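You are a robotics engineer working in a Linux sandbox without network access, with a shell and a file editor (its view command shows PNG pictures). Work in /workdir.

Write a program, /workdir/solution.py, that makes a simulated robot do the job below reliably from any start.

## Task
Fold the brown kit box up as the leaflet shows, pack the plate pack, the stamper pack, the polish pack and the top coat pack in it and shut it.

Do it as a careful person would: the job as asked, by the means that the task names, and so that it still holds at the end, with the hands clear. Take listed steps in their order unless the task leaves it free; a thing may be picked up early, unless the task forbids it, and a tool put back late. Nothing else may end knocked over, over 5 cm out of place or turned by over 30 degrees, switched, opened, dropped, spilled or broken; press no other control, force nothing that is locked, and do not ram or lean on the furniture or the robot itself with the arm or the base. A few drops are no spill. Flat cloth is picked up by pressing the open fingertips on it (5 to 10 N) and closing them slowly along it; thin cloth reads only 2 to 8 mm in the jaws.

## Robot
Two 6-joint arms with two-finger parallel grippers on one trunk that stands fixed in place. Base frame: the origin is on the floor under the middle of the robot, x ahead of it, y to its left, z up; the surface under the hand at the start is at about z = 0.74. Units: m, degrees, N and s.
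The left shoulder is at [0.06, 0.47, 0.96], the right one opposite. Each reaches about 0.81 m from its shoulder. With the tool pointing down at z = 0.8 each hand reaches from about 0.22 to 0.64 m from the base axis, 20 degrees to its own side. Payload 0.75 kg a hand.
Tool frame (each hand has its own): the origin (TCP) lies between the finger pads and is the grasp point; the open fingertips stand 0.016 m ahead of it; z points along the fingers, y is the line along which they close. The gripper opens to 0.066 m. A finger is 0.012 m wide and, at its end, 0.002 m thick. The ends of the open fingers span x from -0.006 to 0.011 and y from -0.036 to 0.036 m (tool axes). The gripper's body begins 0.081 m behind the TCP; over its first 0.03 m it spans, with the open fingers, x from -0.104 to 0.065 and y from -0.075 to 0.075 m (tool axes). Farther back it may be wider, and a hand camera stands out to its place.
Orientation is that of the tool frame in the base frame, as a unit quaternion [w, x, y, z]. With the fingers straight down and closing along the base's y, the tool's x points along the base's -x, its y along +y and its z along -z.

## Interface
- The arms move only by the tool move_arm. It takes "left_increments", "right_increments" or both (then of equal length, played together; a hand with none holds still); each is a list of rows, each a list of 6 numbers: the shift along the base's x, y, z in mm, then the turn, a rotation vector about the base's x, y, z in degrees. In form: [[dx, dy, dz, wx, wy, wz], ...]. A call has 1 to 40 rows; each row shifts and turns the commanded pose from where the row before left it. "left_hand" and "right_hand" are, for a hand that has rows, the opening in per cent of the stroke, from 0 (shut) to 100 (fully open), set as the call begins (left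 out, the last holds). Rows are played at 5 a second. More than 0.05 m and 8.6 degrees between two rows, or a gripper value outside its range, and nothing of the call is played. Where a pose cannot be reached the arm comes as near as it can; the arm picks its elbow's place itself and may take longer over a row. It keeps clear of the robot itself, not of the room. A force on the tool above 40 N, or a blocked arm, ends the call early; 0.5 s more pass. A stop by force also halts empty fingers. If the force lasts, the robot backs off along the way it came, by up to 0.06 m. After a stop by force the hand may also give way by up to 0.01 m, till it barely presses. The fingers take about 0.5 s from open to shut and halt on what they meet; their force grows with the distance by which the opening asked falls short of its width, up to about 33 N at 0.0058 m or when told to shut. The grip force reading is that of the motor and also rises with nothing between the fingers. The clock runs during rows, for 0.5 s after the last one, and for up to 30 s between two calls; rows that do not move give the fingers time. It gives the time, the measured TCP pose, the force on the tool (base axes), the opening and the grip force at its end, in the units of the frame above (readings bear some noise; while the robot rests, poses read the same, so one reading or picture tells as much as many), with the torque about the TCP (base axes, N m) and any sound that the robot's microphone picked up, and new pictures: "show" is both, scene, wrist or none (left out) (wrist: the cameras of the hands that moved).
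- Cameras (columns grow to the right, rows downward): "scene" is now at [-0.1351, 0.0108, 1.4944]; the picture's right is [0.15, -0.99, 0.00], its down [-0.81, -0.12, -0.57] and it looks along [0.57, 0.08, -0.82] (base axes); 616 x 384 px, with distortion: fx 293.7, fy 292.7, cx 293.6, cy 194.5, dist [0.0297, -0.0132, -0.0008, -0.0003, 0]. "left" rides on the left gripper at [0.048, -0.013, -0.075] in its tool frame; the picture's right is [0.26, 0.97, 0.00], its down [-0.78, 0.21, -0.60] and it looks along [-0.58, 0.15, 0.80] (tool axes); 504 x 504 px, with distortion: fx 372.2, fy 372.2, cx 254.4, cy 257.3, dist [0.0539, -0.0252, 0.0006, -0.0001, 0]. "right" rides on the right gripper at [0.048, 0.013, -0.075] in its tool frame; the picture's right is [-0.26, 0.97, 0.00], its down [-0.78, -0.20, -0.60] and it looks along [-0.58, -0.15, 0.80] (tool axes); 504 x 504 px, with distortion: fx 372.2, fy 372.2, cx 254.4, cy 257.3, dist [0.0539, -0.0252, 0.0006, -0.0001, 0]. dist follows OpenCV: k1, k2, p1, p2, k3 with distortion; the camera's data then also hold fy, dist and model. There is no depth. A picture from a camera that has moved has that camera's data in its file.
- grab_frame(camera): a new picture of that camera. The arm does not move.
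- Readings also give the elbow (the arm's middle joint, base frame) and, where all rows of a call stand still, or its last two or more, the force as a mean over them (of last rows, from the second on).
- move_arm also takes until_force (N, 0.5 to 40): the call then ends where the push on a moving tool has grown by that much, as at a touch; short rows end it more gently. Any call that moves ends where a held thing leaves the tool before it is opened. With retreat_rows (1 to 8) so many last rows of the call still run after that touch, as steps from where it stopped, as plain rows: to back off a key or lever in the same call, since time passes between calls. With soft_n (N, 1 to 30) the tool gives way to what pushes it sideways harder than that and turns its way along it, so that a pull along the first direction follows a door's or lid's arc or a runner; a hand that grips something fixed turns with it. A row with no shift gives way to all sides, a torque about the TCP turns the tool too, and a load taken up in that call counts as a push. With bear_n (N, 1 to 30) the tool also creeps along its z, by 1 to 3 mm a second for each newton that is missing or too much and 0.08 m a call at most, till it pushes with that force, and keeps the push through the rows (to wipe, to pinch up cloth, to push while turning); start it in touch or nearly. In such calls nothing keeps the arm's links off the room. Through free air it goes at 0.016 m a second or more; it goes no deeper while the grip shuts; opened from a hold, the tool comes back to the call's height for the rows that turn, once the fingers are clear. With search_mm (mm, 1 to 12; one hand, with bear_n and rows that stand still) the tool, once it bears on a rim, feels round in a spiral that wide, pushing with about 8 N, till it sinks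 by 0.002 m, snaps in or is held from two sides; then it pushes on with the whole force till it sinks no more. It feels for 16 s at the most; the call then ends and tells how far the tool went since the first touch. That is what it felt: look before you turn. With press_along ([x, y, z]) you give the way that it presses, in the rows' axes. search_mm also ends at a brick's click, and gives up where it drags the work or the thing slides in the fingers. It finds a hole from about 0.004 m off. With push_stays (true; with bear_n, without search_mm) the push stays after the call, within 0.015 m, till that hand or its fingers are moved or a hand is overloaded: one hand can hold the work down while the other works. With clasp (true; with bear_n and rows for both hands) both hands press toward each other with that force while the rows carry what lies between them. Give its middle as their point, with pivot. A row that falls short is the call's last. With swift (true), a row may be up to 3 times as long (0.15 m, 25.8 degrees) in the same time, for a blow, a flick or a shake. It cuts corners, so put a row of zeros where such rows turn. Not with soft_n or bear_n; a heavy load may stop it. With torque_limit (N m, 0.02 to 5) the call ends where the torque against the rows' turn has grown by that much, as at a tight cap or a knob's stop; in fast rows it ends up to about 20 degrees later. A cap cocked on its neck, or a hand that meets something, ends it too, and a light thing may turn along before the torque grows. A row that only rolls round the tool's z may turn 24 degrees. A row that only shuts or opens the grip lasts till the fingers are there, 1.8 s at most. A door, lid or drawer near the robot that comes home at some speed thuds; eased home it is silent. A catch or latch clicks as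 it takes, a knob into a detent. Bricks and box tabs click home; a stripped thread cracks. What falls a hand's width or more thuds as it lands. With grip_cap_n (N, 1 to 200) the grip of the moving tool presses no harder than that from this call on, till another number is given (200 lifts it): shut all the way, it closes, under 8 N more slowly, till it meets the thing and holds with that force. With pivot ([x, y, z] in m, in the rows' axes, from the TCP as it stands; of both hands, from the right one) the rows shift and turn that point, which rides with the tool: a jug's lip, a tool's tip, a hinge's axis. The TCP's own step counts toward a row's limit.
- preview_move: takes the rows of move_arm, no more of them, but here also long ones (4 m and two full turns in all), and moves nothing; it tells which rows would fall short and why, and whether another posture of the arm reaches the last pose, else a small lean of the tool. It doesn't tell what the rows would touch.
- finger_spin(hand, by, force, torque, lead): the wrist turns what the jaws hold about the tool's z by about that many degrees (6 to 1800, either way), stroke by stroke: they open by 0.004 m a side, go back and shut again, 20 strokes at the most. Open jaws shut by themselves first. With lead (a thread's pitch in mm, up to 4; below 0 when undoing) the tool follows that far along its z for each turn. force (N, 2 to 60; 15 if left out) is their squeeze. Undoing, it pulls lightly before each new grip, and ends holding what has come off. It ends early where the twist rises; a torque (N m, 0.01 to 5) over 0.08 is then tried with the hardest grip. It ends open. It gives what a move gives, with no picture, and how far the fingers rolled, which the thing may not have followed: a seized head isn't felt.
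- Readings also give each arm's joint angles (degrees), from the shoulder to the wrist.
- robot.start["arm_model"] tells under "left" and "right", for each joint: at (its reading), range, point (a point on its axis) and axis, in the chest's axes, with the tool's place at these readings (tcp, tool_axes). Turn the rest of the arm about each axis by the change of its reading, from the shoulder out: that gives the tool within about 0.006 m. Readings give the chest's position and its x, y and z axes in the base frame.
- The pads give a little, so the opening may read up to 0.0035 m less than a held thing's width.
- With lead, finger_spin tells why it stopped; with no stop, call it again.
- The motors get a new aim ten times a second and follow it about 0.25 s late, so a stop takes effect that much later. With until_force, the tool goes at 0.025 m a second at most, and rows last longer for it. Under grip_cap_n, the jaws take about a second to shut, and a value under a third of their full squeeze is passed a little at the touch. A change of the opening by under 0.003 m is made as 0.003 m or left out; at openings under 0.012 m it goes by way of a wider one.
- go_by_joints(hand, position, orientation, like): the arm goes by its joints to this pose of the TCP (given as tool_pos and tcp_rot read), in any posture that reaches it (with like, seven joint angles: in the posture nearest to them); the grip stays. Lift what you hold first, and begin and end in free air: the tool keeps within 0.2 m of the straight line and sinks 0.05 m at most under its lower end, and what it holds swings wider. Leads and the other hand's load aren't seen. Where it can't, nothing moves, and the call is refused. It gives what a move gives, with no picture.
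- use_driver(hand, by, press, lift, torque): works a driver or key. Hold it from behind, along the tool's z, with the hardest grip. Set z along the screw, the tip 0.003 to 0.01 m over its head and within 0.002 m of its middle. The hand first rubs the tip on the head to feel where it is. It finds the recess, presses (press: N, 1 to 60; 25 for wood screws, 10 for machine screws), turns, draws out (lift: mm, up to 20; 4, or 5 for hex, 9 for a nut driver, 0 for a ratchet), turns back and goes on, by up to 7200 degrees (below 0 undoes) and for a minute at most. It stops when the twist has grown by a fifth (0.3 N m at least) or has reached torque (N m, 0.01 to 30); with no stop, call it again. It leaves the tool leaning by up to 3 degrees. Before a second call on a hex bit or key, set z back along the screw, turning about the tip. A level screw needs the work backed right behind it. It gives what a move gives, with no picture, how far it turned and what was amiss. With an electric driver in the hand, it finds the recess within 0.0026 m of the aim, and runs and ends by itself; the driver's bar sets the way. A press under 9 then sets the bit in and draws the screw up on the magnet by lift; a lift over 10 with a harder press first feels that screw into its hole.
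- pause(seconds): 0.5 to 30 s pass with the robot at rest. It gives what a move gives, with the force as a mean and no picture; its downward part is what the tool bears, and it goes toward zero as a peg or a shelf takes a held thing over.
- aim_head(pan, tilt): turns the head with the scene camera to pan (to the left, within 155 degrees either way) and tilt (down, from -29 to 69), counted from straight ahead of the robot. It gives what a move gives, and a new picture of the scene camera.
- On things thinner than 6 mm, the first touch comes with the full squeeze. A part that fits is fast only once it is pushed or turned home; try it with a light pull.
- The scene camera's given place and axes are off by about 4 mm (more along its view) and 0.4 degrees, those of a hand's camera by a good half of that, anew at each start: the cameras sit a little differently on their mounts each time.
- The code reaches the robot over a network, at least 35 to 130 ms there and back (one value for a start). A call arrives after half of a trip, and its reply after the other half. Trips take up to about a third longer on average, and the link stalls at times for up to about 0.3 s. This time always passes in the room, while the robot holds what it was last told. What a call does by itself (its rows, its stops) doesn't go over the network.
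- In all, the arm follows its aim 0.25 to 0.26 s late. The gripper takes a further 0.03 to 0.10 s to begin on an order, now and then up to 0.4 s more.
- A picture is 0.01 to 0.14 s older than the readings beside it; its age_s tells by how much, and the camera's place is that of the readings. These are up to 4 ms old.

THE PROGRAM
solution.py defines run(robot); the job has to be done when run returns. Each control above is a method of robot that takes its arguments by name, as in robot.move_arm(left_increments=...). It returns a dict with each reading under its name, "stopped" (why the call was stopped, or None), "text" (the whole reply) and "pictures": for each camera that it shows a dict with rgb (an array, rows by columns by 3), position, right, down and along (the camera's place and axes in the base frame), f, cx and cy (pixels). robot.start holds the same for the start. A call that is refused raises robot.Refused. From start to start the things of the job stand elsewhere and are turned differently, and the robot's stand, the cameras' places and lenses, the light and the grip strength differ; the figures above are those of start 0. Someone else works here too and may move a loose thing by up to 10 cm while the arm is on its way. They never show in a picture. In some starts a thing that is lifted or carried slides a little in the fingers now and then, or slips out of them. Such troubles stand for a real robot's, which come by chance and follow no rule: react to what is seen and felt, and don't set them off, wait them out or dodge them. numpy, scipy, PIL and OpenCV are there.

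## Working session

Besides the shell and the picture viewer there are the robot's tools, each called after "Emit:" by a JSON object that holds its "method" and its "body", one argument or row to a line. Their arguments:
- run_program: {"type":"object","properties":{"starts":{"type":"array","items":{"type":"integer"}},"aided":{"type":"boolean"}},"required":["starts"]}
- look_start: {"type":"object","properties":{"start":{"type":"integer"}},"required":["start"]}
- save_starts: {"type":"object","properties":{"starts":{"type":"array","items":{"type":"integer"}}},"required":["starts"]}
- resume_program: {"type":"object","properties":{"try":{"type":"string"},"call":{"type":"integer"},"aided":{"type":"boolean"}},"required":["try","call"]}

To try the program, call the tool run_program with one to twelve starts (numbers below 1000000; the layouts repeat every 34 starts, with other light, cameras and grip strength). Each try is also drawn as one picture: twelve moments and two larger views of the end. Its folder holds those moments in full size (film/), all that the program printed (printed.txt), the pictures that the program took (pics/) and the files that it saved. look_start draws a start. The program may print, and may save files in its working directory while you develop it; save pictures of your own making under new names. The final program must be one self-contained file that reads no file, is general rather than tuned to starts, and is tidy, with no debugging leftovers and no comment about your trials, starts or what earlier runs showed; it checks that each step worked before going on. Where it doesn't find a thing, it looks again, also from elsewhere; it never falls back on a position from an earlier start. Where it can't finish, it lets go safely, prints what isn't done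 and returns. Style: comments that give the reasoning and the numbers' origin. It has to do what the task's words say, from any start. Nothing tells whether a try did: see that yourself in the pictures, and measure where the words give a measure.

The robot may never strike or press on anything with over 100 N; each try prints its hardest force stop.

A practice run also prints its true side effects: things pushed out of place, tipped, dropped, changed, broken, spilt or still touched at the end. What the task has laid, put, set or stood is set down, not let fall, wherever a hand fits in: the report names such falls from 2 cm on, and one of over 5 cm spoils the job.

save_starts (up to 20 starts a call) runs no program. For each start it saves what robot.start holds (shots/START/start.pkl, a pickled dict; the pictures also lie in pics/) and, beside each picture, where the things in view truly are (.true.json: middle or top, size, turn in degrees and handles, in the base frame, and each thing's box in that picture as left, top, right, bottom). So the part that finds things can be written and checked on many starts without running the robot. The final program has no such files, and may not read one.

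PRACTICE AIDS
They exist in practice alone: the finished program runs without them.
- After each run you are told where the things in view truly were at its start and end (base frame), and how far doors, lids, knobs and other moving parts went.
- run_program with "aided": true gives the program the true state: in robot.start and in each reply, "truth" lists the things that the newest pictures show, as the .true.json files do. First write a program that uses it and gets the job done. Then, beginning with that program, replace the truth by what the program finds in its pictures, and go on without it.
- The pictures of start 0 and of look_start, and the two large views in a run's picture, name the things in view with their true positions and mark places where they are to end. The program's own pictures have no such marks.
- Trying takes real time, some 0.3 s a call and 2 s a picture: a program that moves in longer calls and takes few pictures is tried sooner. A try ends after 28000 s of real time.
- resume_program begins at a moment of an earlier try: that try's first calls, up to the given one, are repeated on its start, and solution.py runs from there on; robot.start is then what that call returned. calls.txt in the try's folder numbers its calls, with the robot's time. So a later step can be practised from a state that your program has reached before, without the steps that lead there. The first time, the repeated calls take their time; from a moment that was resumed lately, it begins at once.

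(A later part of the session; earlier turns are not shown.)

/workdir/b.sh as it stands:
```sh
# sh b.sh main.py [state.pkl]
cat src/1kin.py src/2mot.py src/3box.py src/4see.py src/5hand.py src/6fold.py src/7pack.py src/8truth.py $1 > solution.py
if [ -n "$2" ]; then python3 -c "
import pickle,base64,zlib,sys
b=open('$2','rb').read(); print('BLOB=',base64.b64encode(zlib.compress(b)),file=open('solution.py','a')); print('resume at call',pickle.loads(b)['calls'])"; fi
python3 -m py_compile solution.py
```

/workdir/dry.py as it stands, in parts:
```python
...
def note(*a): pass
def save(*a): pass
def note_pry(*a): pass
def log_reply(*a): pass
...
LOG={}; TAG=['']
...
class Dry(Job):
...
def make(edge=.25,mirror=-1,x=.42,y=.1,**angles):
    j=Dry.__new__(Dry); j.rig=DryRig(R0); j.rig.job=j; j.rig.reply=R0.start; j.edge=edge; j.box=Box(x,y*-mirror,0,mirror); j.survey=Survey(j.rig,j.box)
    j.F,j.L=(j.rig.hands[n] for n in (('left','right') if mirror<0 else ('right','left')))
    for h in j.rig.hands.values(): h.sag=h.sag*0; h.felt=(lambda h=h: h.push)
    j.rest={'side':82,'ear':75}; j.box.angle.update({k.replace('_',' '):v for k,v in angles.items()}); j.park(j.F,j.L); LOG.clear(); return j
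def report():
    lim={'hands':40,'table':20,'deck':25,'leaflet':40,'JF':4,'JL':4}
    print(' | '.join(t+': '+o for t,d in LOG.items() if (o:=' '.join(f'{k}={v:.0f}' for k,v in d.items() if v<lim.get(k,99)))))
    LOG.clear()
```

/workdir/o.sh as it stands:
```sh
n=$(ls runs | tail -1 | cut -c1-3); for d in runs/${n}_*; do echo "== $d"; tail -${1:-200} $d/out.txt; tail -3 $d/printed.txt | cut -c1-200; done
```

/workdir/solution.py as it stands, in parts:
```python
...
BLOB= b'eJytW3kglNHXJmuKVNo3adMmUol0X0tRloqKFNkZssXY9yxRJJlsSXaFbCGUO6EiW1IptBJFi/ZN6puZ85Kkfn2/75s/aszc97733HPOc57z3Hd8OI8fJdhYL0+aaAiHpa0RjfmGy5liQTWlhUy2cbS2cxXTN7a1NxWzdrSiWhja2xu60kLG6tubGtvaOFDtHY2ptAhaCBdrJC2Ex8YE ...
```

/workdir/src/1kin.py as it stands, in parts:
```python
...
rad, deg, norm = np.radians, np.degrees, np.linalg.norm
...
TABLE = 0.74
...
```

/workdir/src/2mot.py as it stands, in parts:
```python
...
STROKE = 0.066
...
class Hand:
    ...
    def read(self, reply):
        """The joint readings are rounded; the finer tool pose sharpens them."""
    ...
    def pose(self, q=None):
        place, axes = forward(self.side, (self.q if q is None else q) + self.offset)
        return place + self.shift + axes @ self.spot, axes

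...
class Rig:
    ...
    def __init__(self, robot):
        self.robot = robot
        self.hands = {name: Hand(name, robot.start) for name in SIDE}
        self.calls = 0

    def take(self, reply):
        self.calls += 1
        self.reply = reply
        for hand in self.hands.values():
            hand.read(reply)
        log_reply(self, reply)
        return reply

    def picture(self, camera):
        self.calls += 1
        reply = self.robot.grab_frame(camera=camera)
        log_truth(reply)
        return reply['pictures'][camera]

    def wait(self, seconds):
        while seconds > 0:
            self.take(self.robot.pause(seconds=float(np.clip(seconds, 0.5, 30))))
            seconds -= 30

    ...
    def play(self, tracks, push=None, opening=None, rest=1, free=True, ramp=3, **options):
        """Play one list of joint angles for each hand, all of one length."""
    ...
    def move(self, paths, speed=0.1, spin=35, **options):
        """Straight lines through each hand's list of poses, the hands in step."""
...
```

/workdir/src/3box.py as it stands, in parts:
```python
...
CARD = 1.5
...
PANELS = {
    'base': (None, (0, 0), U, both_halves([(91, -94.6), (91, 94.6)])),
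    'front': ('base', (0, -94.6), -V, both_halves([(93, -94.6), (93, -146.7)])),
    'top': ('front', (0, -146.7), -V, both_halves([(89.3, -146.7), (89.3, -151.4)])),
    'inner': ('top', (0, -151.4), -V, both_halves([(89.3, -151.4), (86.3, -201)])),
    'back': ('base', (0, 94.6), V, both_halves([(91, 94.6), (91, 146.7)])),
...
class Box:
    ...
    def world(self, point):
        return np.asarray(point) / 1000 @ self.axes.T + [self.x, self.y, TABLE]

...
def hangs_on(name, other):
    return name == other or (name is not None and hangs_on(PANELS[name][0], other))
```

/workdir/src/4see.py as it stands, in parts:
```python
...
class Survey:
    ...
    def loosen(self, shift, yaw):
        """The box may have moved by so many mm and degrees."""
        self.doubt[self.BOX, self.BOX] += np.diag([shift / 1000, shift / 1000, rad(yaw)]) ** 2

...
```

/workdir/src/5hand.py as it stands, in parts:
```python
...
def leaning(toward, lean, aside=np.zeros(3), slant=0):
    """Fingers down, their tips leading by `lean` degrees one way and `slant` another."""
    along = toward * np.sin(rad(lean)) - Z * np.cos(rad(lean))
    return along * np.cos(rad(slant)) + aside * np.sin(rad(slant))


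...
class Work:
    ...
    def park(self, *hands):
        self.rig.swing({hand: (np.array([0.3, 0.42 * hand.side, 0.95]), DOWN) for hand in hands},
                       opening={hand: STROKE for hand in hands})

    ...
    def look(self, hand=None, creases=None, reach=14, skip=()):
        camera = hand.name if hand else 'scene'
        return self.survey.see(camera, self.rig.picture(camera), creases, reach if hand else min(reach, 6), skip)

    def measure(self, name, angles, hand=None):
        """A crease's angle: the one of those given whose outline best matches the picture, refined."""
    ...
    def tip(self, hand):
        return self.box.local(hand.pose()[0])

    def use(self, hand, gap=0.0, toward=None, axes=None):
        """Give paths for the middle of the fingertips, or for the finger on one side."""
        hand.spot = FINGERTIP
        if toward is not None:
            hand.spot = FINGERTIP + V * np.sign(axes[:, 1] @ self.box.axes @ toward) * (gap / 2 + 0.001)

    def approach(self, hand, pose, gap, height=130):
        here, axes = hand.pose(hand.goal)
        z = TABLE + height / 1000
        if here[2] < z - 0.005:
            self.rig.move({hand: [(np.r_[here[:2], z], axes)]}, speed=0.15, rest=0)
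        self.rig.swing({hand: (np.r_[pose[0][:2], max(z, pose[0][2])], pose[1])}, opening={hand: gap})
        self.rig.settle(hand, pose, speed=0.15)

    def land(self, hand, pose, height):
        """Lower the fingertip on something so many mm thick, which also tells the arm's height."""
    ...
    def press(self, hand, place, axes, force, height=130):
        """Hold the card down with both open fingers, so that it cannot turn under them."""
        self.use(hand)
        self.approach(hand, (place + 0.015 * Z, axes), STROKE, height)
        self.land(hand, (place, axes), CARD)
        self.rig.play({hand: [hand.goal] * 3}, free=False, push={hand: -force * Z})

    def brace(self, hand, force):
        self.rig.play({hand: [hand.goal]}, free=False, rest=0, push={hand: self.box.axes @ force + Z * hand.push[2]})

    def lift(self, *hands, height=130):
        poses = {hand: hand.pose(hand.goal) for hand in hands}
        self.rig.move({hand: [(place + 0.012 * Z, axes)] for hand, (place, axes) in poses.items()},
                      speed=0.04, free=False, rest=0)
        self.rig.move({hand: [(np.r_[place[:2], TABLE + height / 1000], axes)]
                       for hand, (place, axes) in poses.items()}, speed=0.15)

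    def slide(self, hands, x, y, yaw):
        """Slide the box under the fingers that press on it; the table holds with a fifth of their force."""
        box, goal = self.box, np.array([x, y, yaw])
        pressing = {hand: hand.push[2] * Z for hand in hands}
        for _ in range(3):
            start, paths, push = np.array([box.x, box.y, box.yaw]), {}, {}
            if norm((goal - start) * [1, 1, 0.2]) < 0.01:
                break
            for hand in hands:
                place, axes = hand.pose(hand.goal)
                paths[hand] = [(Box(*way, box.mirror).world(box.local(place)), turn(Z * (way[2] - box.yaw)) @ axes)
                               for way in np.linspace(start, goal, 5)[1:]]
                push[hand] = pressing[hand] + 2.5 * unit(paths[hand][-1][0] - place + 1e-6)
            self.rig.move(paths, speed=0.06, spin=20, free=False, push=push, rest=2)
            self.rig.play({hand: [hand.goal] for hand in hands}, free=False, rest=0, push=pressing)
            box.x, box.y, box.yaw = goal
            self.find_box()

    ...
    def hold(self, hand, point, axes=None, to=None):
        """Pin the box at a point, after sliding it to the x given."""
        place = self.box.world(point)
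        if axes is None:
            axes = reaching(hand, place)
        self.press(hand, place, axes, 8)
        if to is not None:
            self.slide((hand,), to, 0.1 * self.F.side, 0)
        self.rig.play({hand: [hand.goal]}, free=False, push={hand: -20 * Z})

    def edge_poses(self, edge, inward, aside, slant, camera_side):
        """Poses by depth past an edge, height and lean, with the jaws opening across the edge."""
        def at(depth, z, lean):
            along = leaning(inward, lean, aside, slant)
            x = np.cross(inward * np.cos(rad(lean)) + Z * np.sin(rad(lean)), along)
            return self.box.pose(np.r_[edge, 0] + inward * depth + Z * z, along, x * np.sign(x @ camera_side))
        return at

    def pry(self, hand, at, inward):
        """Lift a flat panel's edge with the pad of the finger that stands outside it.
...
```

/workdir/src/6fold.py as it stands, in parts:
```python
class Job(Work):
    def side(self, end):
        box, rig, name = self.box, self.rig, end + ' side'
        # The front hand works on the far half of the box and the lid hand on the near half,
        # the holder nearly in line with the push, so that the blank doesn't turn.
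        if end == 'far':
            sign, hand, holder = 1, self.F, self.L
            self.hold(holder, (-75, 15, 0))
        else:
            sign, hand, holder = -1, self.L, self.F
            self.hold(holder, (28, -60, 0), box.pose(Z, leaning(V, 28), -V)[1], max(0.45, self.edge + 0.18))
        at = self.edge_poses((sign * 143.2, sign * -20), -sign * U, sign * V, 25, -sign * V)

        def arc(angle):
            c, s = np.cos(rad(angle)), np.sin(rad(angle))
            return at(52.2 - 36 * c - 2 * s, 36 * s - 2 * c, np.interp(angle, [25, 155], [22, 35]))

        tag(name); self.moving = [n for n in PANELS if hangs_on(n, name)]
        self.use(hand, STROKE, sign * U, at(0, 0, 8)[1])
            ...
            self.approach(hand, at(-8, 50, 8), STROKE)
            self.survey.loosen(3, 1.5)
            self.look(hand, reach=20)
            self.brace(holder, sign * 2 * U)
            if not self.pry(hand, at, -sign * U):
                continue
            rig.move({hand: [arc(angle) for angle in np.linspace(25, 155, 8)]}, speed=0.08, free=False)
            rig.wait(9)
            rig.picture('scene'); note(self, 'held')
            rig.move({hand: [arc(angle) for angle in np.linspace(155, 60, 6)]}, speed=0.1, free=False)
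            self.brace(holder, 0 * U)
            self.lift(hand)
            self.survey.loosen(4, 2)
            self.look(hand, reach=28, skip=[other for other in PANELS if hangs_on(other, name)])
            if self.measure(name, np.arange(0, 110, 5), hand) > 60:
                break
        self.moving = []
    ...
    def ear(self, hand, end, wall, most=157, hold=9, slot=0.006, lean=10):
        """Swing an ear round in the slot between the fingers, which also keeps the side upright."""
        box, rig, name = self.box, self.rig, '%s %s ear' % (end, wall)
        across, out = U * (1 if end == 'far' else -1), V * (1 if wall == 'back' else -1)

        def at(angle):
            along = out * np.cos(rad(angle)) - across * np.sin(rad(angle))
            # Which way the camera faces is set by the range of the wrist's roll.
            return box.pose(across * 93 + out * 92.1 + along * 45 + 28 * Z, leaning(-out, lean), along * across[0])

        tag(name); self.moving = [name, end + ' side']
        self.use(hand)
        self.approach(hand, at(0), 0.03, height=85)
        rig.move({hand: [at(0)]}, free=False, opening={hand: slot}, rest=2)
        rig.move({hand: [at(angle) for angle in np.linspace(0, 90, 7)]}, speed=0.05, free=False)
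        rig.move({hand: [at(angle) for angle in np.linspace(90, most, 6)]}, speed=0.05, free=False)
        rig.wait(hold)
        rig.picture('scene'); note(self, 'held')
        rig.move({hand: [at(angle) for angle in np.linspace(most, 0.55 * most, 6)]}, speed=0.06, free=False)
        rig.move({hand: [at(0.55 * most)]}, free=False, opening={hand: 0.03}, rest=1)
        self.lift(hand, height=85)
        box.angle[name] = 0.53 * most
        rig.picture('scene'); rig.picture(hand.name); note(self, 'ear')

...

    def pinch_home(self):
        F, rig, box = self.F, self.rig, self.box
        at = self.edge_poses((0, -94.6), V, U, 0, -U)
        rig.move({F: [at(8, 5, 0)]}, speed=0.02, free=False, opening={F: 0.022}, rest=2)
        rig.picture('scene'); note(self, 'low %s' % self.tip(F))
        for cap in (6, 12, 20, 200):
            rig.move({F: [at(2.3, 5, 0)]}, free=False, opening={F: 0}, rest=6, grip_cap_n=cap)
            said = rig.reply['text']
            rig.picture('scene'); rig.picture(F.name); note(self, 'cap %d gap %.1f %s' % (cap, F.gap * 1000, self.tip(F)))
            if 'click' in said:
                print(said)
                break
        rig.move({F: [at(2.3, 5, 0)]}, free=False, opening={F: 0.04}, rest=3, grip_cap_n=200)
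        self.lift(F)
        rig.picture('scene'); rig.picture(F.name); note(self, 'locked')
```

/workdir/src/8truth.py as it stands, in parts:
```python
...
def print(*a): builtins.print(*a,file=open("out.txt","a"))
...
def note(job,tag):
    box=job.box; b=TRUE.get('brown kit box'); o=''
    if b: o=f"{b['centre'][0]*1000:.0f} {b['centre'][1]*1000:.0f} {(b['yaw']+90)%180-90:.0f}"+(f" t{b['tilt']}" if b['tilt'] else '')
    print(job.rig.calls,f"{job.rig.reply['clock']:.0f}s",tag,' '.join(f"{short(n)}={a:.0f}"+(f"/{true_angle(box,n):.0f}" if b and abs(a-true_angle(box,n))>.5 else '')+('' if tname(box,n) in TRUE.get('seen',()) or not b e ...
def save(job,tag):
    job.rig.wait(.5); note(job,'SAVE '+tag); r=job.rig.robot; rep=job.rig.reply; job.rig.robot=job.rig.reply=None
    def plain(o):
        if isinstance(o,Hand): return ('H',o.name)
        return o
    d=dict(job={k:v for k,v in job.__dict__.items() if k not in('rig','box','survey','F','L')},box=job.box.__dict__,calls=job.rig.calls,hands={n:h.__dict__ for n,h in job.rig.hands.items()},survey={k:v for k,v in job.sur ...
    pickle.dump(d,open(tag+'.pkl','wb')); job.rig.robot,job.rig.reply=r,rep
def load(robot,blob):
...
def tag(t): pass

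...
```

```bash
cd /workdir; cp src/6fold.py src/old6fold.py; python3 - <<'E'
s=open('src/6fold.py').read()
a=s.index("    def pinch_home(self):")
s=s[:a]+'''    def seat_tabs(self):
        """Pinched, the tabs stand over their slots; the fingers then wipe them down till both click."""
        F, rig = self.F, self.rig
        at = self.edge_poses((0, -94.6), V, U, 0, -U)
        rig.move({F: [at(8, 8, 0)]}, speed=0.02, free=False, opening={F: 0.022})
        rig.clicks = 0
        for height, grip in ((8, 22), (17, 14), (17, 14), (12, 30)):
            if F.gap < 0.008:
                rig.play({F: [F.goal]}, free=False, opening={F: 0.012}, rest=2)
            rig.move({F: [at(2.3, height, 0)]}, speed=0.03, free=False)
            rig.play({F: [F.goal]}, free=False, opening={F: 0}, rest=7, grip_cap_n=grip)
            peek(self, 'pinched %.1f %s' % (F.gap * 1000, self.tip(F)))
            rig.play({F: [F.goal] * 3}, free=False, push={F: -22 * Z}, opening={F: 0}, rest=3, grip_cap_n=12)
            peek(self, 'wiped %.1f %s' % (F.gap * 1000, self.tip(F)))
            rig.play({F: [F.goal]}, free=False)
            if rig.clicks >= 2:
                break
        rig.play({F: [F.goal]}, free=False, opening={F: 0.03}, rest=2, grip_cap_n=200)
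        self.lift(F)
        for name in ('front', 'top', 'inner', 'far side', 'near side', 'far front ear', 'near front ear'):
            self.box.angle[name] = 89.5
        return rig.clicks >= 2

    def back_ears(self):
        F, L, box = self.F, self.L, self.box
        self.lift(L)
        self.park(L)
        self.hold(F, (30, -25, 0), box.pose(Z, leaning(V, 28), V)[1], (max(0.4, self.edge + 0.08), 0.02))
        for end in ('far', 'near'):
            self.ear(L, end, 'back', most=150)

    def fold_over(self, name, holder, hand, edge, aside, slant, camera_side, most, least):
        """Pry a flat panel up, and hold it so far over that it springs back to about upright."""
        box, rig = self.box, self.rig
        crease, out = np.r_[PANELS[name][1], 0], PANELS[name][2]
        width = (np.r_[edge, 0] - crease) @ out
        at = self.edge_poses(edge, -out, aside, slant, camera_side)

        def arc(angle):
            c, s, radius = np.cos(rad(angle)), np.sin(rad(angle)), 0.69 * width
            return at(width - radius * c - 2 * s, radius * s - 2 * c, np.interp(angle, [25, 155], [22, 35]))

        tag(name); self.moving = [n for n in PANELS if hangs_on(n, name)]
        self.use(hand, STROKE, out, at(0, 0, 8)[1])
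        for attempt in range(5):
            self.approach(hand, at(-8, 50, 8), STROKE)
            self.survey.loosen(3, 1.5)
            self.look(hand, reach=20)
            self.brace(holder, 2 * out)
            if not self.pry(hand, at, -out):
                continue
            rig.move({hand: [arc(angle) for angle in np.linspace(25, most, 8)]}, speed=0.08, free=False)
            rig.wait(9)
            peek(self, 'held')
            rig.move({hand: [arc(angle) for angle in np.linspace(most, 60, 6)]}, speed=0.1, free=False)
            self.brace(holder, 0 * U)
            self.lift(hand)
            self.survey.loosen(4, 2)
            self.look(hand, reach=28, skip=[other for other in PANELS if hangs_on(other, name)])
            if self.measure(name, np.arange(0, 120, 5), hand) > least:
                break
        self.moving = []

    def back_wall(self):
        """Stand the back wall up against the ears, then lay the lid down again, where the table backs it."""
        F, L, box, rig = self.F, self.L, self.box, self.rig
        at = self.edge_poses((0, 373), -V, U, 10, -U)

        def arc(angle, radius=250):
            return at(278.4 - radius * np.cos(rad(angle)), radius * np.sin(rad(angle)), np.interp(angle, [8, 90], [55, 25]))

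        tag('back'); self.moving = [n for n in PANELS if hangs_on(n, 'back')]
        self.use(L, STROKE, V, at(0, 0, 8)[1])
        for attempt in range(5):
            self.approach(L, at(-8, 50, 8), STROKE)
            self.survey.loosen(3, 1.5)
            self.look(L, reach=20)
            if self.pry(L, at, -V):
                break
        peek(self, 'pried')
        rig.move({L: [at(8, 22, 40), arc(7)]}, speed=0.05, free=False)
        peek(self, 'under')
        for part in ((15, 30, 45), (60, 75, 90, 100)):
            rig.move({L: [arc(angle) for angle in part]}, speed=0.12, free=False)
            peek(self, 'up')
        rig.move({L: [arc(angle) for angle in (85, 70, 55, 40, 25)] + [arc(25, 310)]}, speed=0.15, free=False)
        peek(self, 'down')
        self.use(L)
        axes = box.pose(Z, leaning(-V, 15), V)[1]
        way = [(box.world((0, 94.6 + 190 * np.cos(rad(angle)), 190 * np.sin(rad(angle)))), axes) for angle in (70, 55, 40, 25, 12, 5)]
        self.approach(L, way[0], STROKE, height=290)
        rig.move({L: way[1:]}, speed=0.1, free=False)
        self.land(L, (box.world((0, 284.6, 0)), axes), CARD)
        rig.play({L: [L.goal] * 3}, free=False, push={L: -8 * Z})
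        peek(self, 'flat')
        self.slide((F, L), max(0.37, self.edge + 0.08), 0.12 * F.side, 0)
        self.lift(F)
        peek(self, 'tray free')

    def wings_and_flap(self):
        F, L, box = self.F, self.L, self.box
        self.hold(F, (0, 185, 0), box.pose(Z, leaning(V, 28), V)[1])
        self.lift(L)
        self.fold_over('far wing', F, L, (130, 265), V, 25, -V, 165, 70)
        self.hold_at(F, max(0.43, self.edge + 0.16), 0.17)
        self.fold_over('near wing', F, L, (-130, 265), V, 25, -V, 165, 70)
        self.fold_over('flap', F, L, (0, 373), U, 10, -U, 130, 55)
        self.lift(F)
'''
s=s.replace("rig.picture('scene'); note(self, 'held')","peek(self, 'held')").replace("rig.picture('scene'); rig.picture(hand.name); note(self, 'ear')","peek(self, 'ear')")
s=s.replace("-V)[1], max(0.45, self.edge + 0.18))","-V)[1], (max(0.45, self.edge + 0.18), 0.1))")
open('src/6fold.py','w').write(s)
s=open('src/5hand.py').read()
s=s.replace('''        if to is not None:
            self.slide((hand,), to, 0.1 * self.F.side, 0)
        self.rig.play({hand: [hand.goal]}, free=False, push={hand: -20 * Z})
''','''        if to is not None:
            self.hold_at(hand, *to)
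        self.rig.play({hand: [hand.goal]}, free=False, push={hand: -20 * Z})

    def hold_at(self, hand, x, y):
        self.rig.play({hand: [hand.goal]}, free=False, rest=0, push={hand: -8 * Z})
        self.slide((hand,), x, y * self.F.side, 0)
        self.rig.play({hand: [hand.goal]}, free=False, push={hand: -20 * Z})
''')
s=s.replace("pressing = {hand: hand.push[2] * Z for hand in hands}","pressing = {hand: -8 * Z for hand in hands}")
open('src/5hand.py','w').write(s)
s=open('src/2mot.py').read()
s=s.replace("        self.calls = 0\n","        self.calls = 0\n        self.clicks = 0\n").replace("        self.reply = reply\n","        self.reply = reply\n        self.clicks += reply['text'].count('click')\n")
open('src/2mot.py','w').write(s)
s=open('src/8truth.py').read()
s+='''def peek(job,t): job.rig.picture('scene'); note(job,t)
'''
open('src/8truth.py','w').write(s)
s=open('dry.py').read()
s=s.replace("def save(*a): pass","def save(*a): pass\ndef peek(*a): pass")
open('dry.py','w').write(s)
E
cat > t5.py <<'E'
from dry import *
Dry.pry=lambda s,h,at,i: s.rig.move({h:[at(-9,0,6),at(0,20,22)]}) or True
for edge in (.19,.32):
  for mirror in (-1,1):
        j=make(edge,mirror,max(.42,edge+.12),far_side=89,near_side=89,far_front_ear=89,near_front_ear=89,front=90,top=90,inner=90); box=j.box
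        j.rig.reply=dict(j.rig.reply,text=''); j.rest.update(wing=99,flap=78)
        try:
            j.back_ears(); j.back_wall(); j.wings_and_flap()
        except Stuck as e: print(TAG,e)
        print(edge,mirror,end=' '); report()
E
python3 t5.py
```

```text
['far wing'] the right hand cannot reach [ 0.5 -0.1  0.9]
0.19 -1 : F:front=1 F:top=1 F:inner=1 F:far side=0 F:far front ear=0 F:near front ear=4 | far back ear: hands=14 F:front=2 F:top=1 F:inner=1 F:far front ear=0 F:near front ear=4 | near back ear: hands=12 F:front=2 F:top=1 F:inner=1 F:far side=0 F:far front ear=0 F:near front ear=4 | back: hands=9 F:front=0 F:top=0 F:inner=0 F:far side=0 F:far front ear=0 F:near front ear=0 F:far back ear=8 F:near back ear=8
['far wing'] the left hand cannot reach [0.5 0.1 0.9]
0.19 1 far wing: F:front=1 F:top=1 F:inner=1 F:far side=0 F:far front ear=0 F:near front ear=4 | far back ear: hands=14 F:front=2 F:top=1 F:inner=1 F:far front ear=0 F:near front ear=4 | near back ear: hands=12 F:front=2 F:top=1 F:inner=1 F:far side=0 F:far front ear=0 F:near front ear=4 | back: hands=9 F:front=0 F:top=0 F:inner=0 F:far side=0 F:far front ear=0 F:near front ear=0 F:far back ear=8 F:near back ear=8
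['far wing'] the right hand cannot reach [ 0.5 -0.1  0.9]
0.32 -1 far wing: F:front=1 F:top=1 F:inner=1 F:far side=0 F:far front ear=0 F:near front ear=0 F:near side=8 | far back ear: hands=14 F:front=2 F:top=1 F:inner=1 F:far front ear=0 F:near front ear=4 | near back ear: hands=12 F:front=2 F:top=1 F:inner=1 F:far side=0 F:far front ear=0 F:near front ear=4 | back: hands=9 F:front=0 F:top=0 F:inner=0 F:far side=0 F:far front ear=0 F:near front ear=2 F:far back ear=8 F:near back ear=8
['far wing'] the left hand cannot reach [0.5 0.1 0.9]
0.32 1 far wing: F:front=1 F:top=1 F:inner=1 F:far side=0 F:far front ear=0 F:near front ear=0 F:near side=8 | far back ear: hands=14 F:front=2 F:top=1 F:inner=1 F:far front ear=0 F:near front ear=4 | near back ear: hands=12 F:front=2 F:top=1 F:inner=1 F:far side=0 F:far front ear=0 F:near front ear=4 | back: hands=9 F:front=0 F:top=0 F:inner=0 F:far side=0 F:far front ear=0 F:near front ear=2 F:far back ear=8 F:near back ear=8
```

```bash
cd /workdir; python3 - <<'E'
s=open('src/6fold.py').read()
s=s.replace("self.hold(F, (30, -25, 0), box.pose(Z, leaning(V, 28), V)[1], (max(0.4, self.edge + 0.08), 0.02))","self.hold(F, (0, -91, 53.6), box.pose(Z, leaning(V, 20), V)[1], (max(0.4, self.edge + 0.08), 0.02))")
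s=s.replace("(130, 265), V, 25, -V,","(130, 275), -V, 25, V,").replace("(-130, 265), V, 25, -V,","(-130, 275), -V, 25, V,")
open('src/6fold.py','w').write(s)
s=open('src/5hand.py').read()
s=s.replace("self.land(hand, (place, axes), CARD)","self.land(hand, (place, axes), max(CARD, (place[2] - TABLE) * 1000))")
open('src/5hand.py','w').write(s)
E
python3 t5.py
```

```text
['near wing'] the right hand cannot reach [ 0.3 -0.1  0.8]
0.19 -1 : F:front=0 F:top=1 F:inner=1 F:far front ear=8 F:near front ear=8 | far back ear: F:front=0 F:top=1 F:inner=1 F:far front ear=8 F:near front ear=8 | near back ear: hands=25 F:front=0 F:top=1 F:inner=1 F:far front ear=8 F:near front ear=8 | back: hands=9 F:front=0 F:top=1 F:inner=1 F:far front ear=8 F:near front ear=8 F:far back ear=8 F:near back ear=8 | far wing: F:far back ear=0 F:near back ear=1 F:far side=0 F:far wing=6 | near wing: F:far back ear=8 F:near back ear=8
['near wing'] the left hand cannot reach [0.3 0.1 0.8]
0.19 1 near wing: F:front=0 F:top=1 F:inner=1 F:far front ear=8 F:near front ear=8 F:far back ear=8 F:near back ear=8 | far back ear: F:front=0 F:top=1 F:inner=1 F:far front ear=8 F:near front ear=8 | near back ear: hands=25 F:front=0 F:top=1 F:inner=1 F:far front ear=8 F:near front ear=8 | back: hands=9 F:front=0 F:top=1 F:inner=1 F:far front ear=8 F:near front ear=8 F:far back ear=8 F:near back ear=8 | far wing: F:far back ear=0 F:near back ear=1 F:far side=0 F:far wing=6
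['near wing'] the right hand cannot reach [ 0.3 -0.1  0.8]
0.32 -1 near wing: F:front=0 F:top=1 F:inner=1 F:far front ear=8 F:near front ear=8 F:far back ear=8 F:near back ear=8 | far back ear: F:front=0 F:top=1 F:inner=1 F:far front ear=8 F:near front ear=8 | near back ear: hands=25 F:front=0 F:top=1 F:inner=1 F:far front ear=8 F:near front ear=8 | back: hands=9 F:front=0 F:top=1 F:inner=1 F:far front ear=8 F:near front ear=8 F:far back ear=8 F:near back ear=8 | far wing: F:far back ear=1 F:near back ear=5 F:far side=1 F:far wing=0
['near wing'] the left hand cannot reach [0.3 0.1 0.8]
0.32 1 near wing: F:front=0 F:top=1 F:inner=1 F:far front ear=8 F:near front ear=8 F:far back ear=8 F:near back ear=8 | far back ear: F:front=0 F:top=1 F:inner=1 F:far front ear=8 F:near front ear=8 | near back ear: hands=25 F:front=0 F:top=1 F:inner=1 F:far front ear=8 F:near front ear=8 | back: hands=9 F:front=0 F:top=1 F:inner=1 F:far front ear=8 F:near front ear=8 F:far back ear=8 F:near back ear=8 | far wing: F:far back ear=1 F:near back ear=5 F:far side=1 F:far wing=0
```

```bash
cd /workdir; python3 - <<'E'
s=open('src/6fold.py').read()
a=s.index("        self.use(L)\n        axes = box.pose(Z, leaning(-V, 15), V)[1]")
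s=s[:a]+'''        self.use(L)
        axes = box.pose(Z, leaning(-V, 28), -V)[1]
        way = [(box.world((0, 94.6 + 210 * np.cos(rad(angle)), 210 * np.sin(rad(angle)))), axes) for angle in (65, 50, 35, 20, 12, 5)]
        self.approach(L, way[0], STROKE, height=290)
        rig.move({L: way[1:]}, speed=0.1, free=False)
        self.land(L, (box.world((0, 304.6, 0)), axes), CARD)
        rig.play({L: [L.goal] * 3}, free=False, push={L: -8 * Z})
        peek(self, 'flat')
        self.slide((F, L), max(0.37, self.edge + 0.08), YW * F.side, 0)
        rig.play({L: [L.goal]}, free=False, push={L: -20 * Z})
        self.lift(F)
        peek(self, 'tray free')

    def wings_and_flap(self):
        F, L, box = self.F, self.L, self.box
        self.fold_over('far wing', L, F, (130, VW), V, 25, -V, 165, 70)
        self.hold_at(L, max(0.43, self.edge + 0.16), YW)
        self.fold_over('near wing', L, F, (-130, VW), V, SL, -V, 165, 70)
        tag('swap')
        self.lift(L); self.park(L)
        self.hold(F, (0, 240, 0), box.pose(Z, leaning(V, 28), V)[1])
        self.fold_over('flap', F, L, (0, 373), U, 10, -U, 130, 55)
        self.lift(F)
YW, VW, SL = 0.23, 220, 25
'''
open('src/6fold.py','w').write(s)
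E
cat > t5.py <<'E'
from dry import *
import dry
Dry.pry=lambda s,h,at,i: s.rig.move({h:[at(-9,0,6),at(0,20,22)]}) or True
for dry.YW,dry.VW,dry.SL in ((.23,220,25),(.21,220,25),(.21,220,15)):
 for edge in (.19,.32):
  for mirror in (-1,):
        j=make(edge,mirror,max(.42,edge+.12),far_side=89,near_side=89,far_front_ear=89,near_front_ear=89,front=90,top=90,inner=90); box=j.box
        j.rig.reply=dict(j.rig.reply,text=''); j.rest.update(wing=99,flap=78)
        try:
            j.back_ears(); j.back_wall(); j.wings_and_flap()
        except Stuck as e: print(TAG,e)
        for d in LOG.values():
            for k in list(d):
                if k in('F:front','F:top','F:inner') or 'front ear' in k: d.pop(k)
        print(dry.YW,dry.VW,dry.SL,edge,mirror,end=' '); report()
E
python3 t5.py
```

```text
['far wing'] the left hand cannot reach [0.5 0.  0.8]
0.23 220 25 0.19 -1 near back ear: hands=25 | back: L:near back ear=0
['far wing'] the left hand cannot reach [0.5 0.  0.9]
0.23 220 25 0.32 -1 near back ear: hands=25 | back: L:far back ear=0 L:near back ear=0
['far wing'] the left hand cannot reach [ 0.5 -0.   0.8]
0.21 220 25 0.19 -1 far wing: JF=3 | near back ear: hands=25 | back: L:near back ear=12
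['far wing'] the left hand cannot reach [ 0.5 -0.   0.9]
0.21 220 25 0.32 -1 near back ear: hands=25 | back: L:far back ear=7 L:near back ear=7
['far wing'] the left hand cannot reach [ 0.5 -0.   0.8]
0.21 220 15 0.19 -1 far wing: JF=3 | near back ear: hands=25 | back: L:near back ear=12
['far wing'] the left hand cannot reach [ 0.5 -0.   0.9]
0.21 220 15 0.32 -1 near back ear: hands=25 | back: L:far back ear=7 L:near back ear=7
```

```bash
cd /workdir; python3 - <<'E'
s=open('src/6fold.py').read()
a=s.index("    def wings_and_flap(self):")
s=s[:a]+'''    def wings_and_flap(self):
        F, L, box = self.F, self.L, self.box
        self.fold_over('near wing', L, F, (-130, VW), V, SL, -V, 165, 70)
        tag('swap')
        self.lift(L); self.park(L)
        self.hold(F, (-15, V0, 0), box.pose(Z, leaning(V, 15), V)[1], (max(0.37, self.edge + 0.08), YF))
        self.fold_over('far wing', F, L, (130, 270), -V, 25, V, 165, 70)
        self.fold_over('flap', F, L, (0, 373), U, 10, -U, 130, 55)
        self.lift(F)
YW, VW, SL, V0, YF = 0.2, 225, 25, 190, 0.14
'''
s=s.replace("self.slide((F, L), max(0.37, self.edge + 0.08), YW * F.side, 0)","self.slide((F, L), max(0.43, self.edge + 0.16), YW * F.side, 0)")
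s=s.replace("axes = box.pose(Z, leaning(-V, 28), -V)[1]\n        way","axes = box.pose(Z, leaning(-V, 20), -V)[1]\n        way")
open('src/6fold.py','w').write(s)
E
cat > t5.py <<'E'
from dry import *
import dry
Dry.pry=lambda s,h,at,i: s.rig.move({h:[at(-9,0,6),at(0,20,22)]}) or True
_sl=Dry.slide
def sl(s,*a):
    m=s.moving; s.moving=list(PANELS); _sl(s,*a); s.moving=m
Dry.slide=sl
for dry.YW,dry.VW,dry.SL,dry.V0,dry.YF in ((.2,225,25,190,.14),(.18,215,25,180,.12),(.16,215,25,180,.14)):
 for edge in (.19,.32):
  for mirror in (-1,):
        j=make(edge,mirror,max(.42,edge+.12),far_side=89,near_side=89,far_front_ear=89,near_front_ear=89,front=90,top=90,inner=90); box=j.box
        j.rig.reply=dict(j.rig.reply,text=''); j.rest.update(wing=99,flap=78)
        try:
            j.back_ears(); j.back_wall(); j.wings_and_flap()
        except Stuck as e: print(TAG,e)
        for d in LOG.values():
            for k in list(d):
                if k in('F:front','F:top','F:inner') or 'front ear' in k: d.pop(k)
        print(dry.YW,dry.VW,dry.SL,edge,mirror,end=' '); report()
E
python3 t5.py
```

```text
0.2 225 25 0.19 -1 near back ear: hands=25 | far wing: hands=34 | flap: hands=25
0.2 225 25 0.32 -1 flap: hands=25 | near back ear: hands=25 | far wing: hands=34
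0.18 215 25 0.19 -1 flap: hands=35 | near back ear: hands=25
0.18 215 25 0.32 -1 flap: hands=35 | near back ear: hands=25
0.16 215 25 0.19 -1 flap: hands=35 | near back ear: hands=25
['swap'] the left hand cannot reach [ 0.5 -0.   0.9]
0.16 215 25 0.32 -1 near back ear: hands=25
```

```bash
cd /workdir; python3 - <<'E'
s=open('src/6fold.py').read()
s=s.replace("YW, VW, SL, V0, YF = 0.2, 225, 25, 190, 0.14\n","").replace("YW * F.side","0.18 * F.side").replace("(-130, VW), V, SL","(-130, 215), V, 25").replace("(-15, V0, 0)","(-15, 180, 0)").replace("YF))","0.13))")
open('src/6fold.py','w').write(s)
E
cat > src/9b.py <<'E'
def run(robot):
    job=load(robot,BLOB); rig=job.rig; F,L=job.F,job.L; box=job.box
    print(job.seat_tabs()); save(job,'locked')
    job.back_ears(); save(job,'backears')
    job.back_wall(); save(job,'backwall')
    job.wings_and_flap(); save(job,'wings')
E
sh b.sh src/9b.py runs/051_start16/folded.pkl
```

```text
resume at call 343
```

Emit:
{"method": "resume_program", "body": {
  "try": "051_start16",
  "call": 343,
  "aided": true
}}

```text
start 16: the program ran to its end; ended at 1169 s after 473 calls; force stops 0; side effects: none; picture: runs/055_start16/film.png
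truly, at the start (base frame, m): brown kit box middle [0.387, 0.099, 0.741], turned 175.0 degrees; plate pack middle [0.609, -0.363, 0.749], turned -63.0 degrees; brown kit box inside top [0.387, 0.098, 0.742], turned 175.0 degrees; stamper pack middle [0.349, -0.435, 0.753], turned 3.0 degrees; polish pack middle [0.396, 0.381, 0.753], turned 74.0 degrees; top coat pack middle [0.642, 0.427, 0.753], turned -33.0 degrees; brown kit box lid middle [0.366, -0.138, 0.741], turned to 0.0 degrees (shut 90.0, open 0.0); brown kit box left lid wing middle [0.474, -0.151, 0.741], turned to 0.0 degrees (shut 90.0, open 0.0); brown kit box lid flap middle [0.356, -0.25, 0.741], turned to 0.0 degrees (shut 90.0, open 0.0); brown kit box right lid wing middle [0.258, -0.132, 0.741], turned to 0.0 degrees (shut 90.0, open 0.0); brown kit box back wall middle [0.376, -0.021, 0.741], turned to -0.0 degrees (shut 90.0, open 0.0); brown kit box front wall middle [0.398, 0.219, 0.741], turned to -0.0 degrees (shut 90.0, open 0.0); brown kit box wall top middle [0.4, 0.248, 0.741], turned to -0.0 degrees (shut 90.0, open 0.0); brown kit box left back ear middle [0.493, -0.031, 0.741], turned to 0.0 degrees (shut 90.0, open 0.0); brown kit box right front ear middle [0.282, 0.23, 0.741], turned to -0.0 degrees (shut 90.0, open 0.0); brown kit box inner wall middle [0.403, 0.275, 0.741], turned to -0.0 degrees (shut 90.0, open 0.0)
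truly, at the end (base frame, m): brown kit box middle [0.361, 0.127, 0.741], turned 179.0 degrees; plate pack middle [0.609, -0.363, 0.749], turned -63.0 degrees; brown kit box inside top [0.361, 0.126, 0.742], turned 179.0 degrees; stamper pack middle [0.349, -0.435, 0.753], turned 3.0 degrees; polish pack middle [0.396, 0.381, 0.753], turned 74.0 degrees; top coat pack middle [0.642, 0.427, 0.753], turned -33.0 degrees; brown kit box right back ear middle [0.295, 0.033, 0.767], turned to 81.5 degrees (shut 90.0, open 0.0); brown kit box back wall middle [0.358, 0.007, 0.741], turned to -0.0 degrees (shut 90.0, open 0.0); brown kit box right lid wing middle [0.269, -0.112, 0.762], turned to 92.2 degrees (shut 90.0, open 0.0); brown kit box lid flap middle [0.354, -0.223, 0.741], turned to 0.0 degrees (shut 90.0, open 0.0); brown kit box lid middle [0.356, -0.11, 0.741], turned to 0.0 degrees (shut 90.0, open 0.0); brown kit box left back ear middle [0.423, 0.03, 0.767], turned to 81.0 degrees (shut 90.0, open 0.0); brown kit box left lid wing middle [0.443, -0.116, 0.762], turned to 90.5 degrees (shut 90.0, open 0.0); brown kit box right side middle [0.269, 0.129, 0.767], turned to 89.1 degrees (shut 90.0, open 0.0); brown kit box left side middle [0.452, 0.126, 0.767], turned to 89.1 degrees (shut 90.0, open 0.0); brown kit box wall top middle [0.363, 0.22, 0.793], turned to 87.1 degrees (shut 90.0, open 0.0)
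truly, parts that move: brown kit box lid turns from 90 (shut) to 0 (open) degrees: 0 at the start, -0.4 to 0.5 on the way, 0 at the end; brown kit box left lid wing turns from 90 (shut) to 0 (open) degrees: 0 at the start, 0 to 152.9 on the way, 90.5 at the end; brown kit box lid flap turns from 90 (shut) to 0 (open) degrees: 0 at the start, 0 to 0.1 on the way, 0 at the end; brown kit box right lid wing turns from 90 (shut) to 0 (open) degrees: 0 at the start, 0 to 155.3 on the way, 92.2 at the end; brown kit box back wall turns from 90 (shut) to 0 (open) degrees: -0 at the start, -0.9 to 0.4 on the way, -0 at the end; brown kit box front wall turns from 90 (shut) to 0 (open) degrees: -0 at the start, -0 to 91.1 on the way, 89.5 at the end; brown kit box wall top turns from 90 (shut) to 0 (open) degrees: -0 at the start, -0 to 99.2 on the way, 87.1 at the end; brown kit box left back ear turns from 90 (shut) to 0 (open) degrees: 0 at the start, -4.5 to 153 on the way, 81 at the end
```

```bash
cd /workdir; sh o.sh 90 | grep -v "^left_\|^right_\|^chest\|^head" | cut -c1-220
```

```text
== runs/055_start16
347 478s pinched 9.7 [ -1.3 -86.6  12.6] front=0/89 top=0/75 inner=0/99 fs=87/89 ffe=88/90? ns=84/89 nfe=88/90? | 417 102 -1 / 404 101 0
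349 480s wiped 6.7 [ -1.3 -88.6  11.8] top=0/73 inner=0/106
354 487s pinched 5.7 [ -3.8 -88.5  15.6] top=0/75
356 489s wiped 5.7 [ -3.7 -89.   16. ] 
361 495s pinched 5.7 [ -2.8 -88.9  17. ] 
363 497s wiped 5.7 [ -2.7 -89.3  17.4] 
368 502s pinched 5.3 [ -2.9 -89.5  11.1] 
    369 heard: click, click
370 504s wiped 6.0 [ -3.5 -90.    6.6] top=0/88 inner=0/92
True
375 510s SAVE locked front=90 top=90/87 inner=90/92 fs=90 ns=90 | 417 102 -1 / 404 102 0
388 531s found 0.90 front=92/90 fs=92/89 nfe=90? | 403 14 1 / 389 15 2
397 557s held front=92/90 fbe=0/153 | 403 14 1 / 390 15 2
402 563s ear fbe=80/81
410 588s held nbe=0/145?
415 594s ear nbe=80/145? | 403 14 1 / 391 15 2
416 596s SAVE backears 
    landed right -2.8
   pry -9.1 z-0.2 f2.1,0.2 | -1.8 z2.1 f3.3,0.1 | -9.0 z0.2 f2.3,0.2 | -2.0 z0.6 f0.5,-0.3 | 8.6 z20.4 f1.6,-0.5
441 625s pried  | 397 11 1 / 391 16 2
443 627s under 
445 629s up 
447 632s up 
449 636s down 
459 655s flat 
462 660s found 0.86  | 435 168 0 / 420 169 1
465 662s found 0.87 top=91/87 inner=91/92 | 431 179 -0 / 416 180 0
469 666s tray free 
470 667s SAVE backwall 
   pry -2.7 z0.7 f2.7,0.1 | -2.5 z3.5 f1.8,-0.2 | -2.3 z1.0 f1.0,0.9 | -2.8 z2.2 f0.9,0.6 | 2.5 z22.3 f2.1,-1.3
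500 713s held nbe=80/82? nw=0/155 | 429 180 -0 / 417 179 0
506 719s measured near wing nw=92 | 429 179 0 / 417 179 0
519 744s found 0.69 front=93/90? ns=88/89 | 378 126 -2 / 364 127 -2
522 747s found 0.69  | 377 134 -2 / 363 134 -2
525 750s found 0.70 top=93/87 inner=94/92 fs=93/89 | 372 126 -0 / 358 126 0
   pry -10.4 z0.6 f2.7,0.1 | -4.8 z3.3 f1.4,0.0 | -0.5 z0.6 f-0.7,0.0 | 0.9 z1.2 f1.6,-0.3 | 12.8 z19.4 f0.8,-0.4
   pry 0.5 z0.8 f1.1,0.2 | 1.4 z3.6 f1.7,-0.0 | 0.7 z1.4 f0.0,-0.1 | 0.9 z1.6 f1.7,-0.3 | 10.4 z18.0 f0.4,-0.1
574 819s held fs=89 | 372 120 0 / 358 127 0
580 824s measured far wing front=92/90? top=91/87? ffe=86/90? fw=-5/1 | 371 126 0 / 358 127 0
   pry -4.8 z1.0 f2.6,0.1 | 1.4 z4.2 f1.8,-0.0 | 0.6 z1.3 f-0.1,-0.1 | 1.4 z1.5 f1.6,-0.3 | 11.8 z18.6 f0.7,-0.3
603 861s held  | 371 123 0 / 359 127 0
609 866s measured far wing front=90/90? top=89/87? | 371 127 1 / 359 127 0
   pry -1.8 z1.4 f-0.4,0.3 | 1.7 z3.3 f1.9,0.1 | 0.4 z1.4 f-0.1,0.3 | 1.9 z3.8 f1.8,-0.0 | 8.1 z21.3 f0.5,0.2
633 903s held fw=-6/8 | 371 124 0 / 361 126 -1
639 908s measured far wing fw=-2/8 | 373 126 -0 / 361 126 -1
   pry 2.5 z1.6 f-0.1,0.3 | 3.0 z3.7 f1.4,-0.0 | 2.0 z2.0 f-0.5,-0.1 | 3.9 z2.0 f0.5,0.3 | 10.8 z18.8 f2.2,-0.4
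660 943s held front=90? top=87 ffe=85/90? fw=-2/153 | 373 125 -0 / 362 126 -1
666 949s measured far wing fw=90/90 | 373 128 -0 / 362 126 -1
   pry -11.4 z0.8 f3.1,-0.3 | -2.6 z2.8 f1.4,0.4 | -10.1 z0.7 f2.8,-0.0 | -6.4 z1.1 f1.9,-0.3 | 0.6 z19.9 f6.3,-0.4
691 989s held  | 370 126 -1 / 361 126 -1
697 995s measured flap flap=5/0 fw=88/90 | 375 127 -1 / 361 126 -1
   pry -10.2 z0.7 f2.4,0.4 | 0.9 z3.7 f-1.1,1.4 | -9.4 z0.8 f1.7,0.9 | -9.1 z0.9 f1.8,1.2 | 4.8 z19.1 f0.7,-0.4
720 1032s held  | 371 126 -1 / 361 126 -1
726 1037s measured flap  | 375 127 -1 / 361 126 -1
   pry -2.9 z1.0 f1.5,-0.8 | 1.6 z4.6 f-0.7,-0.8 | -8.8 z1.0 f3.0,-0.1 | -3.7 z2.0 f-0.4,-1.0 | 2.3 z21.0 f6.7,0.4
748 1073s held  | 371 126 -1 / 361 126 -1
754 1079s measured flap flap=8/0 | 375 127 -1 / 361 126 -1
   pry -8.6 z0.9 f2.7,0.2 | 2.2 z4.2 f1.0,-1.0 | -9.1 z0.7 f2.8,0.0 | -4.5 z1.6 f-1.3,0.8 | 3.7 z21.6 f3.0,0.0
779 1117s held  | 371 127 -1 / 361 126 -1
785 1123s measured flap flap=4/0 | 375 127 -2 / 361 126 -1
   pry -10.0 z0.8 f1.9,1.3 | -4.1 z2.4 f1.8,-0.1 | -8.3 z0.7 f1.8,0.5 | -3.9 z1.2 f-0.2,0.2 | 3.0 z20.5 f5.8,0.1
807 1158s held  | 371 126 -1 / 361 126 -1
813 1164s measured flap  | 374 127 -2 / 361 126 -1
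816 1168s SAVE wings  | 374 127 -2 / 361 127 -1
```

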